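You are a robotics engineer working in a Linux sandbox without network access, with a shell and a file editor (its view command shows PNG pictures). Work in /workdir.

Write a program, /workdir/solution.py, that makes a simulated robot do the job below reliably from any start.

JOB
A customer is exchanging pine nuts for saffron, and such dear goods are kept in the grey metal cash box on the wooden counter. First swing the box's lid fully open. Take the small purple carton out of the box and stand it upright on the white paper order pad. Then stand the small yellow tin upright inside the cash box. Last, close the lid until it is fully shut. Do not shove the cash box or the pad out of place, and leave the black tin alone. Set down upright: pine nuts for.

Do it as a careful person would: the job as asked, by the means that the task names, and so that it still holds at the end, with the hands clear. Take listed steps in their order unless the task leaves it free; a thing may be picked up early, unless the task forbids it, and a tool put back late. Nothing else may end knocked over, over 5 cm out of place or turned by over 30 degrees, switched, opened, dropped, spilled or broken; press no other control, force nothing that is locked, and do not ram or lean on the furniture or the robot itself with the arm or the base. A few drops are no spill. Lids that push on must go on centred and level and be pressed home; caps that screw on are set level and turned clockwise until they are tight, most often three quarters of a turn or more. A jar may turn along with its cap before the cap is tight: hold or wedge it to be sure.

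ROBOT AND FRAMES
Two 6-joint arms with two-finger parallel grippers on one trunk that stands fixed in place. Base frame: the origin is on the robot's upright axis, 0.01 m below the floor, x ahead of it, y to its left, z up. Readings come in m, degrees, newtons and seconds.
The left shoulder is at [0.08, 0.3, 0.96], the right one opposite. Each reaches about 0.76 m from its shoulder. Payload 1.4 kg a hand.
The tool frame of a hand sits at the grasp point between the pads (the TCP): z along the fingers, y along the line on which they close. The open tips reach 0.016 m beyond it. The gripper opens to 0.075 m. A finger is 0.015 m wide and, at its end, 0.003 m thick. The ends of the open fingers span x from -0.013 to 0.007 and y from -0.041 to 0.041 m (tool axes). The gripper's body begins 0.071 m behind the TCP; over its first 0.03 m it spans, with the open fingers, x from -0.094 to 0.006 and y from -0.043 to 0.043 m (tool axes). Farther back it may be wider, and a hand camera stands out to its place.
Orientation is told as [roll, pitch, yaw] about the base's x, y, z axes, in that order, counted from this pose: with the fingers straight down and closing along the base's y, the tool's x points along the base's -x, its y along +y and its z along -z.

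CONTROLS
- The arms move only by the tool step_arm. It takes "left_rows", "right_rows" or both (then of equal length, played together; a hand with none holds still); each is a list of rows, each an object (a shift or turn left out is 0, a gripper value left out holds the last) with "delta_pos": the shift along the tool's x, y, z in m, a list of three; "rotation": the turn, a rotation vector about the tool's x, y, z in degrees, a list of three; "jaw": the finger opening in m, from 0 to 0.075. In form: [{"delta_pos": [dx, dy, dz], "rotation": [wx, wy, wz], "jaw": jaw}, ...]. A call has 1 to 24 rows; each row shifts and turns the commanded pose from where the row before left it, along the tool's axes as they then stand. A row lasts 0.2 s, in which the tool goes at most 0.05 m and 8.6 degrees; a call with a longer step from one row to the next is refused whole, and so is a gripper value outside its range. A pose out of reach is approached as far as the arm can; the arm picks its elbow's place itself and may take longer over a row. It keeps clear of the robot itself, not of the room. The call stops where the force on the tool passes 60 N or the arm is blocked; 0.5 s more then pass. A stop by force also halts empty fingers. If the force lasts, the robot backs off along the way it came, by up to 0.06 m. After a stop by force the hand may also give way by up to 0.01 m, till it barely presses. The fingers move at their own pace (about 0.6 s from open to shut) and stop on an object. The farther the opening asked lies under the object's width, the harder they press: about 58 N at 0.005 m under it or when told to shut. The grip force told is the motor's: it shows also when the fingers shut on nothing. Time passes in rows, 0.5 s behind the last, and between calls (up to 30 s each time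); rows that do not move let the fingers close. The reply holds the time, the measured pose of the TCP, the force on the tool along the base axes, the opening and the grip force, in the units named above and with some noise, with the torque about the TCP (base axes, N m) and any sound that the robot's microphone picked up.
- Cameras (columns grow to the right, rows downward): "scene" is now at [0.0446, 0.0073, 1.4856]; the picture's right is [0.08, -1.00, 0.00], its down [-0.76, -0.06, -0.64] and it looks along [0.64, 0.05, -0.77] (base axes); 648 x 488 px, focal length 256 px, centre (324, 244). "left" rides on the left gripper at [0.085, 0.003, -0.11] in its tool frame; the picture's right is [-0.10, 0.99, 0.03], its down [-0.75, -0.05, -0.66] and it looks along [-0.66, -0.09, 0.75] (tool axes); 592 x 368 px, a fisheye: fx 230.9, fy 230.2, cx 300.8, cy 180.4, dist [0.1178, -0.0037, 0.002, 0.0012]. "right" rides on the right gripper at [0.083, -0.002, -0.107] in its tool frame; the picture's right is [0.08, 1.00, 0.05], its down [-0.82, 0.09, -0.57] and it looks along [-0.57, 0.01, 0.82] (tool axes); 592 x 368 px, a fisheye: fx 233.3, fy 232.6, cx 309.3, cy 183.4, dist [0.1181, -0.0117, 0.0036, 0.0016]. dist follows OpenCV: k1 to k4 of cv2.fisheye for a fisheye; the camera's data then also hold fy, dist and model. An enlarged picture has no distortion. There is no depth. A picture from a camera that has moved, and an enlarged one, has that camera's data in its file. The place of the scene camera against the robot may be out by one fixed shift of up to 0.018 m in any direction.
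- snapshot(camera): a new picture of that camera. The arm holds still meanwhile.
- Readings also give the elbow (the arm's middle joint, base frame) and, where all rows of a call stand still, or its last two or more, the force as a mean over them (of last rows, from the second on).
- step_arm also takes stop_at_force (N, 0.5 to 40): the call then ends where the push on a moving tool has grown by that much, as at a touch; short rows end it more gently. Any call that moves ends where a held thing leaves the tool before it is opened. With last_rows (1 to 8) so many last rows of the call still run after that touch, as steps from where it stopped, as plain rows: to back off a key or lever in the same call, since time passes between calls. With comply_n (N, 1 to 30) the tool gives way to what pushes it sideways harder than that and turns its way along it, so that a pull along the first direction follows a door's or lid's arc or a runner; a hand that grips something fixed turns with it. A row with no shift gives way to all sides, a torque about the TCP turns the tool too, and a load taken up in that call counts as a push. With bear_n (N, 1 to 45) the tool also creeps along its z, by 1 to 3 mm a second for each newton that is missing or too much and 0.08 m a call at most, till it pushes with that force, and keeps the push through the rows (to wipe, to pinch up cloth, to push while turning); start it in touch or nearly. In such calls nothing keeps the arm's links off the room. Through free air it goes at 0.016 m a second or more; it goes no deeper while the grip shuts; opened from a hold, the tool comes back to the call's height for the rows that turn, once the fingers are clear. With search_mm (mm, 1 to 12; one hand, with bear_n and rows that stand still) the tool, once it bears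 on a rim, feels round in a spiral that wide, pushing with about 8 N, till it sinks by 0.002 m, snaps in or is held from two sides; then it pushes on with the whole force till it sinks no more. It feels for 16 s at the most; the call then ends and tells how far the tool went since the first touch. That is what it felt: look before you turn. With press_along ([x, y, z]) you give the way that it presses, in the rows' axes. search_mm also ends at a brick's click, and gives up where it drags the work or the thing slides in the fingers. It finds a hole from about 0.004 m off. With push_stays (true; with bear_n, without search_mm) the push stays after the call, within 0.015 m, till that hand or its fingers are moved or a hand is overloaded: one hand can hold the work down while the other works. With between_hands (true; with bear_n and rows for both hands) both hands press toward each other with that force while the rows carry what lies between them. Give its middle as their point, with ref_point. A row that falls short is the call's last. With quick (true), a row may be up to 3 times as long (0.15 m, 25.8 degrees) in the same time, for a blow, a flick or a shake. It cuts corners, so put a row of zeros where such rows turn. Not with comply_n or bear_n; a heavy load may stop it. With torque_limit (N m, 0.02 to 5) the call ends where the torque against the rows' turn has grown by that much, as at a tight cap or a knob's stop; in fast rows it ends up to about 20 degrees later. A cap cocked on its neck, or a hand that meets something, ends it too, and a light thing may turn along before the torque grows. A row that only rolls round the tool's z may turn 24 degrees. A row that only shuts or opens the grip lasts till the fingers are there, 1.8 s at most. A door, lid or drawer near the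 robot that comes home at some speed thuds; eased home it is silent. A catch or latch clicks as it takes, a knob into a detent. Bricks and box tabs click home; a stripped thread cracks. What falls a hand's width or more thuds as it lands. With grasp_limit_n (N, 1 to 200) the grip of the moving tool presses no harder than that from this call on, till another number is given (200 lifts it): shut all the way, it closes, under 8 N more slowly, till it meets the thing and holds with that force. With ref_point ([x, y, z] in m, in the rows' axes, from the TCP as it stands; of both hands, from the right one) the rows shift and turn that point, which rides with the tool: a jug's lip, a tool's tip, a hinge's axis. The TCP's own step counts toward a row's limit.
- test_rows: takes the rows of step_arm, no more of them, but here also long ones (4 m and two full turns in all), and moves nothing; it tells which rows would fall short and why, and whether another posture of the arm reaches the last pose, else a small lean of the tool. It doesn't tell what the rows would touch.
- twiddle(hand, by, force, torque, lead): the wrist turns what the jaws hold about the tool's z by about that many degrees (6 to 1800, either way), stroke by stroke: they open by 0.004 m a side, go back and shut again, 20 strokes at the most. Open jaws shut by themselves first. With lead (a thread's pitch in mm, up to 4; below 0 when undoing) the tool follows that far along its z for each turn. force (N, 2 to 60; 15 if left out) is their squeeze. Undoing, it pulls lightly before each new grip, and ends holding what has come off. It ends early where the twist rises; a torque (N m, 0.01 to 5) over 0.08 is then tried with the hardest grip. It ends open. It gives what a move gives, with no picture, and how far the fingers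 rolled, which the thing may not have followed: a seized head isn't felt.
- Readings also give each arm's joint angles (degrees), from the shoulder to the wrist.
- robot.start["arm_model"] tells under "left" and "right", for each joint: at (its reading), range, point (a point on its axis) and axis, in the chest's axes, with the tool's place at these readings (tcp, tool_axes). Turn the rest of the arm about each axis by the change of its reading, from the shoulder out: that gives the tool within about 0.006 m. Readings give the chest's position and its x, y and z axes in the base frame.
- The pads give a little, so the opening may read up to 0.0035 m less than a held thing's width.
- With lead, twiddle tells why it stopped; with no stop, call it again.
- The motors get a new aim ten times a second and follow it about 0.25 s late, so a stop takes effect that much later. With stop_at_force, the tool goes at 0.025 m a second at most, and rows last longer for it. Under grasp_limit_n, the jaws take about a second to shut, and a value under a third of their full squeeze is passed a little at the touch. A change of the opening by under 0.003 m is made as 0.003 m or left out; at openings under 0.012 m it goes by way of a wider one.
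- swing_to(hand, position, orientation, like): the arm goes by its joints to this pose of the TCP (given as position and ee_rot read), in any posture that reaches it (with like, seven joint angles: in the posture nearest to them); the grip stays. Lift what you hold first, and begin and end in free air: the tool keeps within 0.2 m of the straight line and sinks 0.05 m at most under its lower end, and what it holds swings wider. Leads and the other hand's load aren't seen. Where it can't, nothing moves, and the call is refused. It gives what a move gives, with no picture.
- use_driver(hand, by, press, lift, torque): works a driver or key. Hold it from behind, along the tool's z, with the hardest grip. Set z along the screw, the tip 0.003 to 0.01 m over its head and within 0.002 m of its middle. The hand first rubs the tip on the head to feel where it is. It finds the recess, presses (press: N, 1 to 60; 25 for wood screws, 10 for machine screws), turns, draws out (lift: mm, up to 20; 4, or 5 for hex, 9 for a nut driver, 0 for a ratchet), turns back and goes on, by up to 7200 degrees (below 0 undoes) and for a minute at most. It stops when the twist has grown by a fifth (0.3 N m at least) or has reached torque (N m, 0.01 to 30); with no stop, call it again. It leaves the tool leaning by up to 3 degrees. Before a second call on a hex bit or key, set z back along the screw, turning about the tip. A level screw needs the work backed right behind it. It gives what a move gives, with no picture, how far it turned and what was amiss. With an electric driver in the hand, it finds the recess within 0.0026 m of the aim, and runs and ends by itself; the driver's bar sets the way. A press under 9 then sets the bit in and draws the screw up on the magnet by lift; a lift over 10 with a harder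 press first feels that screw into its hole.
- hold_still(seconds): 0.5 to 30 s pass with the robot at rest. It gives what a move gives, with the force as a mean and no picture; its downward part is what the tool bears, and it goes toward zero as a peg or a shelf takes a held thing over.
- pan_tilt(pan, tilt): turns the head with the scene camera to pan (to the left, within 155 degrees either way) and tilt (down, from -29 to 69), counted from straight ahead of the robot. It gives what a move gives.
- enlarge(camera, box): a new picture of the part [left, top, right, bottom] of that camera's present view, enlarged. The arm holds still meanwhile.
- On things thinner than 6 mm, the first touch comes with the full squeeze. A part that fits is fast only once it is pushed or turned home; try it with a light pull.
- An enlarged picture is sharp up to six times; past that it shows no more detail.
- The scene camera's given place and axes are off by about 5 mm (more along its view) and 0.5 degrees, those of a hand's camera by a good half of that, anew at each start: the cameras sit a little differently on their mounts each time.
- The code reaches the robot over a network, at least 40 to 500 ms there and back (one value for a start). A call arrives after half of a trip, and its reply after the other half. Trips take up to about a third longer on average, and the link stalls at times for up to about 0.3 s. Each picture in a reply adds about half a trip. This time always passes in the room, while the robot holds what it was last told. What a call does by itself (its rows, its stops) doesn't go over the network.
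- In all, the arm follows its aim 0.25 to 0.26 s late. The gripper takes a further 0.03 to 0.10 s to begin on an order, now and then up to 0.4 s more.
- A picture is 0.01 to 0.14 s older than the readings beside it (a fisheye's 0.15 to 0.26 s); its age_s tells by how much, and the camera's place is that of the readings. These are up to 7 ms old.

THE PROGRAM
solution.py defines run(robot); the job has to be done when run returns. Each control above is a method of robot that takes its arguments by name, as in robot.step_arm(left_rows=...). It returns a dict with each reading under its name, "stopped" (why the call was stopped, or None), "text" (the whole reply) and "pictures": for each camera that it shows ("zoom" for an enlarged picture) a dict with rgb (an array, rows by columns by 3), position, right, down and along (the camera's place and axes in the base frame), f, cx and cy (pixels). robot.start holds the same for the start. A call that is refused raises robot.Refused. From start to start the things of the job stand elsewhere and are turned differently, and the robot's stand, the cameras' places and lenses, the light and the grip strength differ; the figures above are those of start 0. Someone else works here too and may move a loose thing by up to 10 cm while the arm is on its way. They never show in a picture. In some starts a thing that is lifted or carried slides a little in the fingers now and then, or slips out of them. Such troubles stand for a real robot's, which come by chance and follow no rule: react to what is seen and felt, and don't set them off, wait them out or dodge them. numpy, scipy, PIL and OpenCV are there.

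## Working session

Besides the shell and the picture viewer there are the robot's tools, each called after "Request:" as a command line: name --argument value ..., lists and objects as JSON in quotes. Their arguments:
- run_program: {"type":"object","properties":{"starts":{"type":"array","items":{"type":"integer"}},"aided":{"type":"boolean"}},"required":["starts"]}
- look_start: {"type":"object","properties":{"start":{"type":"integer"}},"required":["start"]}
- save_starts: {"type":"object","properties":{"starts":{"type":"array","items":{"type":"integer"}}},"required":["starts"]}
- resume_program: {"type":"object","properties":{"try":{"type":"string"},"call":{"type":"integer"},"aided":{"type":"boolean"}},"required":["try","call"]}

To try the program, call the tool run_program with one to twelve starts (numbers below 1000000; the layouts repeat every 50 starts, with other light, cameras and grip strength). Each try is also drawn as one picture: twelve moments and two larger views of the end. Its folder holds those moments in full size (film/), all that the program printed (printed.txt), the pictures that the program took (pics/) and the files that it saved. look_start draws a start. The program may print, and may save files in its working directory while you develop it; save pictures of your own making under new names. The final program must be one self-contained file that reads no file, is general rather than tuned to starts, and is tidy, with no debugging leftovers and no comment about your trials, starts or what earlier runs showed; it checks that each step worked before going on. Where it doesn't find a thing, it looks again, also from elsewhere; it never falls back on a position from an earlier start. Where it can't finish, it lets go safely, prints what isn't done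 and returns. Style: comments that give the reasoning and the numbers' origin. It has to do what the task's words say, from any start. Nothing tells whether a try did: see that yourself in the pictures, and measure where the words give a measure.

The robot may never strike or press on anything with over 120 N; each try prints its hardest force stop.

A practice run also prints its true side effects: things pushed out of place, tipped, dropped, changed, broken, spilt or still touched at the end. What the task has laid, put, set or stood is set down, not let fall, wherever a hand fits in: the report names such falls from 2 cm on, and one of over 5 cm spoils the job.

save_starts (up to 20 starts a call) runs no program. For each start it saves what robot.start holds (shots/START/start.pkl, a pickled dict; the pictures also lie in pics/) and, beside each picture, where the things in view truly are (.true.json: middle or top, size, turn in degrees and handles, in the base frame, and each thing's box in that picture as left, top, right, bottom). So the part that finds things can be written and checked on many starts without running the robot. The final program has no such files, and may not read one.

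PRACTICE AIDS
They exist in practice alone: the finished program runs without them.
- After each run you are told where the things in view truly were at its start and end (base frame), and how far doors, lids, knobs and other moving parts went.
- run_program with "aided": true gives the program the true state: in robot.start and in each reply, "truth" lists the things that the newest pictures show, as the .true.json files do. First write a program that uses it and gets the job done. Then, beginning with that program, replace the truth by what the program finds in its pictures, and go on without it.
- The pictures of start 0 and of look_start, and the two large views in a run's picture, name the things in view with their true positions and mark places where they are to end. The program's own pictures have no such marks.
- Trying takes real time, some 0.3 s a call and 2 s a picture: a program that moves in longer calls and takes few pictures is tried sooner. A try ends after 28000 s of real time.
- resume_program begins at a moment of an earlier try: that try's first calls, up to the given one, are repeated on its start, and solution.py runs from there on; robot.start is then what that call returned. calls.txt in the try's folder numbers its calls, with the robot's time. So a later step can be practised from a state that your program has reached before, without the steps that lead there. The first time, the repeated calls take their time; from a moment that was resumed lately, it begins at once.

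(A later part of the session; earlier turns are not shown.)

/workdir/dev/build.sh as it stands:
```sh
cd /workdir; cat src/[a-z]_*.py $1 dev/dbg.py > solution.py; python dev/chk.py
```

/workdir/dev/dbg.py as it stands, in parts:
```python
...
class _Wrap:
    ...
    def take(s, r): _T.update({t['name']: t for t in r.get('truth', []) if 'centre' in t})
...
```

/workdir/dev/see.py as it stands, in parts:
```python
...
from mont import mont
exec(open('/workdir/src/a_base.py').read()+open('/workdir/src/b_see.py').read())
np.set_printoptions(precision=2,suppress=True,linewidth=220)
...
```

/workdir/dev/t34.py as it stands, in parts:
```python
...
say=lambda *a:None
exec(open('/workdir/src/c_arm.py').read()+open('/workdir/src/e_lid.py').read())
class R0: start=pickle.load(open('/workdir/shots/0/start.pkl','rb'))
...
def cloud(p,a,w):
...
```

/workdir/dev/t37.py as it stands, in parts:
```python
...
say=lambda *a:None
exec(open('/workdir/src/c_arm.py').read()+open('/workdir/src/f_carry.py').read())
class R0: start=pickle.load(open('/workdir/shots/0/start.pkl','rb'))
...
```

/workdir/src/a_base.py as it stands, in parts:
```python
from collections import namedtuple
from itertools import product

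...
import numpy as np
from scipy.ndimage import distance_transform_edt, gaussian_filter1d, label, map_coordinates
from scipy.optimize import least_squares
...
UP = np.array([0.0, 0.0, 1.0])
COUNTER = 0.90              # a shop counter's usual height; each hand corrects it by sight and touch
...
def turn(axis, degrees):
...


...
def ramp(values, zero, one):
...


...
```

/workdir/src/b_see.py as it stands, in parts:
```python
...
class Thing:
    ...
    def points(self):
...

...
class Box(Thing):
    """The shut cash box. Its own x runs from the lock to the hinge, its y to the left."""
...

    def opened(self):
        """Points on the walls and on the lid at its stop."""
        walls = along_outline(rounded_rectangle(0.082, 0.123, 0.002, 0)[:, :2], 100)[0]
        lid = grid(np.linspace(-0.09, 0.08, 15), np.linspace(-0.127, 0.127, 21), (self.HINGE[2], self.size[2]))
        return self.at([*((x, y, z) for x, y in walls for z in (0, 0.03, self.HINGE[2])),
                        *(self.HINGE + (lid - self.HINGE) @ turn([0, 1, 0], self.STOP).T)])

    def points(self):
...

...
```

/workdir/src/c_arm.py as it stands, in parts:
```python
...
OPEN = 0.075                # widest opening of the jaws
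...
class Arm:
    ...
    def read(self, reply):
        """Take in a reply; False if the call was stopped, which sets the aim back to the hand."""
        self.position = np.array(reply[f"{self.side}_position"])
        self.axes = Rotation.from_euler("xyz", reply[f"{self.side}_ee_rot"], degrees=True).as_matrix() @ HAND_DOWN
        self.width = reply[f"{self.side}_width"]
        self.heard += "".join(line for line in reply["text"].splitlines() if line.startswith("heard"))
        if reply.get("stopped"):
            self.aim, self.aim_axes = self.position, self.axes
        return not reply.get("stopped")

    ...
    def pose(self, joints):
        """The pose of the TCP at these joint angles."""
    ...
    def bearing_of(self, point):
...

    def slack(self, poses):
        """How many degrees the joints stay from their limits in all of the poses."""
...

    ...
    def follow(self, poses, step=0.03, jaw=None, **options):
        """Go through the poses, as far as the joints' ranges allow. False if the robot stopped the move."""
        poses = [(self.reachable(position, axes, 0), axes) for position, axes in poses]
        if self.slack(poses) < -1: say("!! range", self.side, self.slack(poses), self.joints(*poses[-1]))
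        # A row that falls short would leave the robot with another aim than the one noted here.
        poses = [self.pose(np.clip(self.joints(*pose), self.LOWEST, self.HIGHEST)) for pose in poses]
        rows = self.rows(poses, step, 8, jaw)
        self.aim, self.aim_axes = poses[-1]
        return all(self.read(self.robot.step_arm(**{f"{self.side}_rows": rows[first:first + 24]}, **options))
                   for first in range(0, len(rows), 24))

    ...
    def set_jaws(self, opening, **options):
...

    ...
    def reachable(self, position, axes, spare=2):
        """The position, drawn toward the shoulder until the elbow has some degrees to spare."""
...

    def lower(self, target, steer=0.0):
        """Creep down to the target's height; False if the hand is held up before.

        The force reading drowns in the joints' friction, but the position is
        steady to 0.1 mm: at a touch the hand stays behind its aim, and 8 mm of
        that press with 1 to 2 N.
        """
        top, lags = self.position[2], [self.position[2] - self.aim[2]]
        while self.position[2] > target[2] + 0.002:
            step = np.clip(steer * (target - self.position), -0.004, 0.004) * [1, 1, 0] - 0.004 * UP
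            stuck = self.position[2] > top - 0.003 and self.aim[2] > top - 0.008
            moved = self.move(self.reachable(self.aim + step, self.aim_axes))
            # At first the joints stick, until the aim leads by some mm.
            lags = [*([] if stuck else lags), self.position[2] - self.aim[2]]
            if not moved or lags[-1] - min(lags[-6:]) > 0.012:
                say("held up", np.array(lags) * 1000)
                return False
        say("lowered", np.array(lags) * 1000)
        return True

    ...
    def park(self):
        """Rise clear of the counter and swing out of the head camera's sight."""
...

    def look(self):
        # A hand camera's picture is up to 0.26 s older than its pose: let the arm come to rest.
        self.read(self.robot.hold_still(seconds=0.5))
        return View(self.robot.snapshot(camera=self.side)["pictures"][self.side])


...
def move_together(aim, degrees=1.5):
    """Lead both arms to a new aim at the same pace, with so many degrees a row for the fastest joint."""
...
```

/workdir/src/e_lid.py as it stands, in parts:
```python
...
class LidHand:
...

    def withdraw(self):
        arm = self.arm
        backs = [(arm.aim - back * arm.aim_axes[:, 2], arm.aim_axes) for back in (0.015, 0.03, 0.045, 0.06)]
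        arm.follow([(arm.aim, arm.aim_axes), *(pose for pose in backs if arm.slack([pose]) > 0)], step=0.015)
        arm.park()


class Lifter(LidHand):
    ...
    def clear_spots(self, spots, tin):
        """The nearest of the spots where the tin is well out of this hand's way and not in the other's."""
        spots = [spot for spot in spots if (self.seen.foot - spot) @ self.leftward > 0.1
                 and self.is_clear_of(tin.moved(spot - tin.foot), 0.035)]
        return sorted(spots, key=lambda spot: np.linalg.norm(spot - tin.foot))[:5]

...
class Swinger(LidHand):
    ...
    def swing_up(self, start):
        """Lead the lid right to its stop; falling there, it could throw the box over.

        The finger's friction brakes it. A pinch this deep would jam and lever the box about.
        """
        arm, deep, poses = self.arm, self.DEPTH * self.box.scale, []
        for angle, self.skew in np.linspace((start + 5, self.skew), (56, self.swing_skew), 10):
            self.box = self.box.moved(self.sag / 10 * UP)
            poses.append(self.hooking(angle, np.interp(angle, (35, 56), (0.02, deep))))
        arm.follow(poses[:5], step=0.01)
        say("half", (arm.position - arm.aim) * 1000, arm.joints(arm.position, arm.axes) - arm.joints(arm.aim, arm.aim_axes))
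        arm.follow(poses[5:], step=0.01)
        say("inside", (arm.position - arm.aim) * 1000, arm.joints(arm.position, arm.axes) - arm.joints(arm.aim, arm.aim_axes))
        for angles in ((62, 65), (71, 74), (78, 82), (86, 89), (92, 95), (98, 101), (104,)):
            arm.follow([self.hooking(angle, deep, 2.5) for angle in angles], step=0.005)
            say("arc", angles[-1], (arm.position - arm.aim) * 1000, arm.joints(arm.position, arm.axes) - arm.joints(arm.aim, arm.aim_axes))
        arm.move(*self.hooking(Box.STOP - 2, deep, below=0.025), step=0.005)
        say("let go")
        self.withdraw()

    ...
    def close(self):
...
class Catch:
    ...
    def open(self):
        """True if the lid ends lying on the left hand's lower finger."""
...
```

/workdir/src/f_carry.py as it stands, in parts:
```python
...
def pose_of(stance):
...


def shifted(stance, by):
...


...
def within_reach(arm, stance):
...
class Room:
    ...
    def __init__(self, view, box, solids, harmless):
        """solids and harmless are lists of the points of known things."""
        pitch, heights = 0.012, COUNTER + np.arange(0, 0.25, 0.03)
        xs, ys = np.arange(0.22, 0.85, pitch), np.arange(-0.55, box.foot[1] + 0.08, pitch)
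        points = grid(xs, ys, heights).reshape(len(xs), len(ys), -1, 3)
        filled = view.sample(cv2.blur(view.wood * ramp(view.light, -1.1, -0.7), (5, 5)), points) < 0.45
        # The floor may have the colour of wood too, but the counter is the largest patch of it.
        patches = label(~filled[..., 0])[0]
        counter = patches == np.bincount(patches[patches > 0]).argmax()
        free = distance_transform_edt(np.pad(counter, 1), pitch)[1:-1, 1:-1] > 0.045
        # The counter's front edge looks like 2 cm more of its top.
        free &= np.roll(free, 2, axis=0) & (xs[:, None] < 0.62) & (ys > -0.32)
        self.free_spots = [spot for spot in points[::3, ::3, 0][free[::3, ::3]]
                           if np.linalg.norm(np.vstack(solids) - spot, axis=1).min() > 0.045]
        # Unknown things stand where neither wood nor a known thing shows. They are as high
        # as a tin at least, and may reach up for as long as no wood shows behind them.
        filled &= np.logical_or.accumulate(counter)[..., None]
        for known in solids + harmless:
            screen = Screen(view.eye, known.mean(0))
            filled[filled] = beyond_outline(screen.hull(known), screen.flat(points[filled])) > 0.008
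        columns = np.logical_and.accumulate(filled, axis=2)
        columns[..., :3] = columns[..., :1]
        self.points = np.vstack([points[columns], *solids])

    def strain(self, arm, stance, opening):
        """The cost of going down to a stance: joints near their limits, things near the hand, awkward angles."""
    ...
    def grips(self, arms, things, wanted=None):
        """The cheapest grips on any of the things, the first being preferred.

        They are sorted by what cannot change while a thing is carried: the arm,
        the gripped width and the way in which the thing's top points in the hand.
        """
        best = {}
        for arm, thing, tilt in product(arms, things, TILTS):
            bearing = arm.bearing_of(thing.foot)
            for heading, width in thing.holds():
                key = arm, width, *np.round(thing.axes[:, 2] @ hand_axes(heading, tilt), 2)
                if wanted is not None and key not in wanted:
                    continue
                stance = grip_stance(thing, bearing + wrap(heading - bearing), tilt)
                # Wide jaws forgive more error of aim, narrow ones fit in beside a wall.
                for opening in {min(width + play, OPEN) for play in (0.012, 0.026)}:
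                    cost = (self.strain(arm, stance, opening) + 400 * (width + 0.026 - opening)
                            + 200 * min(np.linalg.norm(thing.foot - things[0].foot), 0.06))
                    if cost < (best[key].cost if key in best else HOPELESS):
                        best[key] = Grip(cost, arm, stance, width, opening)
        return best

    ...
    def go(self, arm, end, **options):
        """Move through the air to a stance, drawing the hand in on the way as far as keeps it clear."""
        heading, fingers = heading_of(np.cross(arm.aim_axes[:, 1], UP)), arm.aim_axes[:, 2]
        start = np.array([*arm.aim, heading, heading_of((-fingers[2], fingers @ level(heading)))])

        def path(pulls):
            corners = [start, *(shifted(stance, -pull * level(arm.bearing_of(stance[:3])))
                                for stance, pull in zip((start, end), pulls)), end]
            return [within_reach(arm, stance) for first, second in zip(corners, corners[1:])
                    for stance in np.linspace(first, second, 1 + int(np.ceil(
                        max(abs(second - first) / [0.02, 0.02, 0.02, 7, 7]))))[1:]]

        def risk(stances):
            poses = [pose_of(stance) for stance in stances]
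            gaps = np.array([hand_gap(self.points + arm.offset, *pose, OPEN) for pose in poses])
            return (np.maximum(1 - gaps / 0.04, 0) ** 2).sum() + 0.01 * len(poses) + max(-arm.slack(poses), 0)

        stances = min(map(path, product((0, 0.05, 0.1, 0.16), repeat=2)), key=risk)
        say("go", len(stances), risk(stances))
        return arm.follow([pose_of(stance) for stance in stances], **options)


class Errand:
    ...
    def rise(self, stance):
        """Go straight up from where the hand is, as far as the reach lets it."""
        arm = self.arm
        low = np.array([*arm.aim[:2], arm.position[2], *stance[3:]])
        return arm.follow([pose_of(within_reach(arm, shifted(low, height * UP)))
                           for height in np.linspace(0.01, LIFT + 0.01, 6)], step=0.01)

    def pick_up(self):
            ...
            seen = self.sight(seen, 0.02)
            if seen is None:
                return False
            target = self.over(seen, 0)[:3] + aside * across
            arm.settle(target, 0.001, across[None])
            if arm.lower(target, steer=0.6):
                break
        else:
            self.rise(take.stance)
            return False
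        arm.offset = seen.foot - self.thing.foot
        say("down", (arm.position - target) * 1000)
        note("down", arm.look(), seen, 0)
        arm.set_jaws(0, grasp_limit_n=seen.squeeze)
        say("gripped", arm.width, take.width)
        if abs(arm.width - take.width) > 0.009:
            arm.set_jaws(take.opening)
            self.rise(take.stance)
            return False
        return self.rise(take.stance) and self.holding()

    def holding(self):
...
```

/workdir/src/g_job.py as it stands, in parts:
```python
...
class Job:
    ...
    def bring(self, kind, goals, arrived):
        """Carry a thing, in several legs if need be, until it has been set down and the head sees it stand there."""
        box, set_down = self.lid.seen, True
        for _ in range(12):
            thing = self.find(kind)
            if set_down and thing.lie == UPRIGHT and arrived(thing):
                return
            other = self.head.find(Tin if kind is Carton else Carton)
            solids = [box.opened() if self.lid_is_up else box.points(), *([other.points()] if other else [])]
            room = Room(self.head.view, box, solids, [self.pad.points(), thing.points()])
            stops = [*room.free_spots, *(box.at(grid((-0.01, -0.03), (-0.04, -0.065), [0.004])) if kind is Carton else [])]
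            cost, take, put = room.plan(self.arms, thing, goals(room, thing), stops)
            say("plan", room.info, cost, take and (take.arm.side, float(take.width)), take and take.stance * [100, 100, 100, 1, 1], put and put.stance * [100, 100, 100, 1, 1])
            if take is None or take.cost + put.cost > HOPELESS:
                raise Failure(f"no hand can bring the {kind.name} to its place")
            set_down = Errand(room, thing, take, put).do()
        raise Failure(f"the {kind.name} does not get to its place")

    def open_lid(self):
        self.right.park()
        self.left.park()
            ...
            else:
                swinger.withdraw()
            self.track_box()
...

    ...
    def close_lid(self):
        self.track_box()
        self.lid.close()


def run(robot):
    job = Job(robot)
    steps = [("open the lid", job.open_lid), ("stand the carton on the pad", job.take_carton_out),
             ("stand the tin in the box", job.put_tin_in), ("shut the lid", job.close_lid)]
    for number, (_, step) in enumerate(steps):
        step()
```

```bash
cd /workdir && cp -r src old/src_089 && python - <<'E'
import re
def sub(f,a,b):
    s=open(f).read(); assert s.count(a)==1,(f,a,s.count(a)); open(f,'w').write(s.replace(a,b))
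sub('src/b_see.py','''    def opened(self):
        """Points on the walls and on the lid at its stop."""''','''    def cloud(self, angle):
        """Points on the walls and on the lid when that is so far open."""''')
sub('src/b_see.py','turn([0, 1, 0], self.STOP).T','turn([0, 1, 0], angle).T')
sub('src/g_job.py','box.opened() if self.lid_is_up else box.points()','box.cloud(Box.STOP * self.lid_is_up)')
sub('src/c_arm.py','''        poses = [(self.reachable(position, axes, 0), axes) for position, axes in poses]
        if self.slack(poses) < -1: say("!! range", self.side, self.slack(poses), self.joints(*poses[-1]))
        # A row that falls short would leave the robot with another aim than the one noted here.
        poses = [self.pose(np.clip(self.joints(*pose), self.LOWEST, self.HIGHEST)) for pose in poses]
''','''        if self.slack(poses) < -3: say("!! range", self.side, self.slack(poses), self.joints(*poses[-1]))
        # A row that falls short would leave the robot with another aim than the one noted here.
        poses = [self.attainable(*pose) for pose in poses]
''')
sub('src/c_arm.py','''    def lower(self, target''','''    def attainable(self, position, axes):
        """The pose, brought within the joints' ranges; the hand's turn gives way before its place does."""
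        for _ in range(3):
            joints = self.joints(self.reachable(position, axes, 0), axes)
            reached, axes = self.pose(np.clip(joints, self.LOWEST, self.HIGHEST))
        return reached, axes

    def lower(self, target''')
sub('src/c_arm.py','''        self.width = reply[f"{self.side}_width"]
''','''        self.width, self.squeeze = reply[f"{self.side}_width"], reply[f"{self.side}_finger_force"]
''')
sub('src/c_arm.py','''    def look(self):''','''    def withdraw(self):
        """Back off along the fingers, then park."""
        backs = [(self.aim - back * self.aim_axes[:, 2], self.aim_axes) for back in (0.015, 0.03, 0.045, 0.06)]
        self.follow([(self.aim, self.aim_axes), *(pose for pose in backs if self.slack([pose]) > 0)], step=0.015)
        self.park()

    def look(self):''')
sub('src/e_lid.py','''
    def withdraw(self):
        arm = self.arm
        backs = [(arm.aim - back * arm.aim_axes[:, 2], arm.aim_axes) for back in (0.015, 0.03, 0.045, 0.06)]
        arm.follow([(arm.aim, arm.aim_axes), *(pose for pose in backs if arm.slack([pose]) > 0)], step=0.015)
        arm.park()
''','')
sub('src/e_lid.py','self.withdraw()','arm.withdraw()')
sub('src/g_job.py','swinger.withdraw()','self.left.withdraw()')
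sub('src/e_lid.py','spot - tin.foot))[:5]','spot - tin.foot))[:12]')
sub('src/f_carry.py','''        filled &= np.logical_or.accumulate(counter)[..., None]
''','''        filled &= behind_edge[..., None]
''')
sub('src/f_carry.py','''        # The counter's front edge looks like 2 cm more of its top.
        free &= np.roll(free, 2, axis=0) & (xs[:, None] < 0.62) & (ys > -0.32)
''','''        behind_edge = np.logical_or.accumulate(counter)
        # The counter's front edge looks like 2 cm more of its top.
        inland = distance_transform_edt(behind_edge, pitch) - 0.02
        self.inland = RegularGridInterpolator((xs, ys), inland, bounds_error=False, fill_value=1.0)
        free &= (inland > 0.045) & (xs[:, None] < 0.62) & (ys > -0.32)
''')
sub('src/f_carry.py','''            bearing = arm.bearing_of(thing.foot)
            for heading''','''            bearing = arm.bearing_of(thing.foot)
            # A tin that slips may roll a hand's length, so spots near the counter's edge cost more.
            spot_cost = (20 * ramp(self.inland(thing.foot[:2])[0], 0.12, 0.05)
                         + 200 * min(np.linalg.norm(thing.foot - things[0].foot), 0.06))
            for heading''')
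sub('src/f_carry.py','''                    cost = (self.strain(arm, stance, opening) + 400 * (width + 0.026 - opening)
                            + 200 * min(np.linalg.norm(thing.foot - things[0].foot), 0.06))
''','''                    cost = spot_cost + self.strain(arm, stance, opening) + 400 * (width + 0.026 - opening)
''')
sub('src/a_base.py','from scipy.ndimage','from scipy.interpolate import RegularGridInterpolator\nfrom scipy.ndimage')
sub('src/a_base.py','from itertools','from contextlib import suppress\nfrom itertools')
sub('src/g_job.py','''        self.lid.close()

''','''        self.lid.close()

    def stand_clear(self):
        """Ease off, set down what a hand still carries, let go and park."""
        move_together({arm: arm.attainable(arm.position, arm.axes) for arm in self.arms})
        for arm in self.arms:
            # Carton and tin are wider than any part of the lid that is pinched.
            if arm.squeeze > 3 and arm.width > 0.025:
                arm.lower(COUNTER * UP)
            arm.set_jaws(min(arm.width + 0.02, OPEN))
        for arm in self.arms:
            arm.withdraw()

''')
sub('src/g_job.py','''        step()
''','''        try:
            step()
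        except (Failure, robot.Refused) as trouble:
            with suppress(robot.Refused):
                job.stand_clear()
            print(f"Not done: {', '.join(name for name, _ in steps[number:])} ({trouble}).")
            return
    print("Done.")
''')
E
sh dev/build.sh; cat dev/t37.py; cat dev/see.py | head -30
```

```text
UNKNOWN {'_JOB'}
from see import *
import glob,time
say=lambda *a:None
exec(open('/workdir/src/c_arm.py').read()+open('/workdir/src/f_carry.py').read())
class R0: start=pickle.load(open('/workdir/shots/0/start.pkl','rb'))
def scene(r):
    o=pickle.load(open(r+'/out.pkl','rb')); j=json.load(open(r+'/pics/007_scene.json')); j=j.get('camera',j) if isinstance(j.get('camera'),dict) else j
    v=View({**j,'rgb':cv2.imread(r+'/pics/007_scene.png')[:,:,::-1]}); F={}
    for e in o[::-1]:
        if e['tag'] in('order pad','cash box','yellow tin'): F[e['thing'][0]]=globals()[e['thing'][0]](*e['thing'][1:])
    return v,F['Box'],F['Pad'],F['Tin']
def after(thing,take,put):
    A=hand_axes(*put.stance[3:])@hand_axes(*take.stance[3:]).T@thing.axes; top=A[:,2]
    lie=UPRIGHT if top[2]>.9 else ON_HEAD if top[2]<-.9 else ON_SIDE if abs(A[2,1])>.9 and type(thing) is Carton else ON_FACE
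    h=heading_of(A[:,0]) if abs(top[2])>.9 else heading_of(top)-90*(lie==ON_SIDE)
    return type(thing)([*(put.stance[:2]-0.004*level(put.stance[3])[:2]+rng.normal(0,.004,2)),COUNTER],h+rng.normal(0,2),thing.scale,lie)
rng=np.random.default_rng(0)
def legs(v,box,pad,tin,thing,other,goals,ok):
    out=[]; arms=[Arm(R0,'left'),Arm(R0,'right')]
    for _ in range(6):
        if thing.lie==UPRIGHT and ok(thing): break
        t0=time.time(); room=Room(v,box,[box.opened(),other.points()],[pad.points(),thing.points(),tin.points()])
        stops=[*room.free_spots,*(box.at(grid((-0.01, -0.03), (-0.04, -0.065), [0.004])) if type(thing) is Carton else [])]
        c,take,put=room.plan(arms,thing,goals,stops)
        if take is None or take.cost+put.cost>150: out.append(f'FAIL {c:.0f}'); break
        thing=after(thing,take,put); out.append(f"{take.arm.side[0]}{take.cost+put.cost:.0f}/{c:.0f} t{take.stance[4]:.0f}>{put.stance[4]:.0f} ({thing.foot[0]*100:.0f},{thing.foot[1]*100:.0f}) {time.time()-t0:.0f}s")
    return ' | '.join(out)
def one(r):
    v,box,pad,tin=scene(r); box=box.moved(0.01*level(box.heading)); c=Carton(box.at((-0.021,0,0)),box.heading,0.96); n=-level(heading_of(pad.foot-[.06,-.3,0]))
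    G=[pad.foot+pad.height*UP+b*n for b in(0,.01,.02)],lambda t:pad.covers(t.foot,.018); H=box.at(grid((-0.005,-0.025),(0,-0.03,-0.06),[0.004])),lambda t:box.covers(t.foot,.015)
    if sys.argv[2]=='up': return r[-2:]+' '+legs(v,box,pad,tin,c,tin,*G)
    g=np.random.default_rng(int(r[-2:])+int(sys.argv[2])); out=[]
    for K,lie in((Tin,ON_FACE),(Tin,ON_FACE),(Carton,[ON_FACE,ON_FACE,ON_SIDE,ON_HEAD][g.integers(4)])):
        a,b=(tin.foot,box.foot) if K is Tin else (c.foot,pad.foot); other=Carton(pad.foot,0) if K is Tin else tin
        while 1:
            t=K(a+(b-a)*g.random()+[*g.normal(0,.02,2),0],g.uniform(-180,180),0.96,lie)
            if (box.covers(t.points(),0.006) or not any(box.covers(p,-0.006) for p in t.points())) and np.linalg.norm(t.foot-other.foot)>0.07: break
        out.append(f"{r[-2:]} {K.__name__} {lie} ({t.foot[0]*100:.0f},{t.foot[1]*100:.0f}) h{t.heading:.0f} {'IN' if box.covers(t.foot) else ''}: "+legs(v,box,pad,tin,t,other,*(H if K is Tin else G)))
    return '\n'.join(out)
if __name__=='__main__':
    from multiprocessing import Pool
    for l in Pool(2).imap(one,sorted(glob.glob('/workdir/runs/'+sys.argv[1]+'*'))): print(l,flush=True)
import sys,pickle,json; sys.path.insert(0,'/workdir/dev')
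from lay import layout
from mont import mont
exec(open('/workdir/src/a_base.py').read()+open('/workdir/src/b_see.py').read())
np.set_printoptions(precision=2,suppress=True,linewidth=220)
def true_things(T):
    o={}
    for n,K,d in(('cash box',Box,90),('order pad',Pad,90),('pine nut tin',Tin,0),('saffron carton',Carton,90)):
        if n in T:
            t=T[n]; o[K]=K([*t['centre'][:2],t['foot_top_z'][0]],wrap(t['yaw']+d,180),sum(t['size'])/sum(K.size) if K is not Box else t['size'][0]/0.254)
    return o
def draw(view,things,im=None,col=(0,255,0),k=1,pts=None):
    if im is None: im=cv2.resize((255*(view.picture['rgb'][:,:,::-1]/255.)**0.75).astype(np.uint8),None,fx=k,fy=k,interpolation=cv2.INTER_CUBIC)
    for t in things:
        if t is None: continue
        s=Screen(view.eye,t.middle); P=s.solid(along_outline(t.outline(s),200)[0]); uv=(np.array(view.pixels(P)).T+0.5)*k-0.5
        cv2.polylines(im,[np.int32(np.clip(uv,-9999,9999)*16)],True,col,1,cv2.LINE_AA,4)
    if pts is not None:
        for p in (np.array(view.pixels(pts)).T+0.5)*k-0.5: cv2.circle(im,tuple(np.int32(p*16)),16,(0,0,255),-1,cv2.LINE_AA,4)
    return im
def true_box(L): return Box([*(L['H']-0.0855*L['k']*L['u'])[:2],L['zt']],L['az'],L['k'])

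LIES=[]
def say_lie(*a): LIES.append(a)
```

```bash
cd /workdir && python - <<'E'
def sub(f,a,b):
    s=open(f).read(); assert s.count(a)==1,(f,a,s.count(a)); open(f,'w').write(s.replace(a,b))
sub('src/f_carry.py','''        return self.rise(take.stance) and self.holding()''','''        self.rise(take.stance)
        return self.holding()''')
sub('src/f_carry.py','''        return arm.follow([pose_of(within_reach(arm, shifted(low, height * UP)))
                           for height''','''        arm.follow([pose_of(within_reach(arm, shifted(low, height * UP)))
                    for height''')
sub('src/f_carry.py','''        return arm.follow([pose_of(stance) for stance in stances], **options)''','''        arm.follow([pose_of(stance) for stance in stances], **options)''')
sub('dev/t37.py','box.opened()','box.cloud(105)')
E
sh dev/build.sh; cd dev; timeout 500 python t37.py 086 up
```

```text
UNKNOWN {'_JOB'}
52 l24/65 t40>40 (51,-5) 7s | r22/22 t32>32 (57,-15) 2s
56 r22/22 t40>40 (57,-23) 2s
61 l40/99 t50>50 (51,-12) 7s | r39/39 t55>55 (64,-18) 2s
62 r26/26 t50>50 (57,-30) 2s
77 r16/16 t32>32 (57,-36) 2s
80 l17/62 t32>32 (52,9) 4s | r26/26 t50>50 (62,-10) 2s | r20/20 t55>55 (64,-10) 1s
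94 l31/80 t45>45 (53,-5) 5s | r32/32 t55>55 (67,-9) 1s
97 l28/28 t55>55 (55,-9) 3s
```

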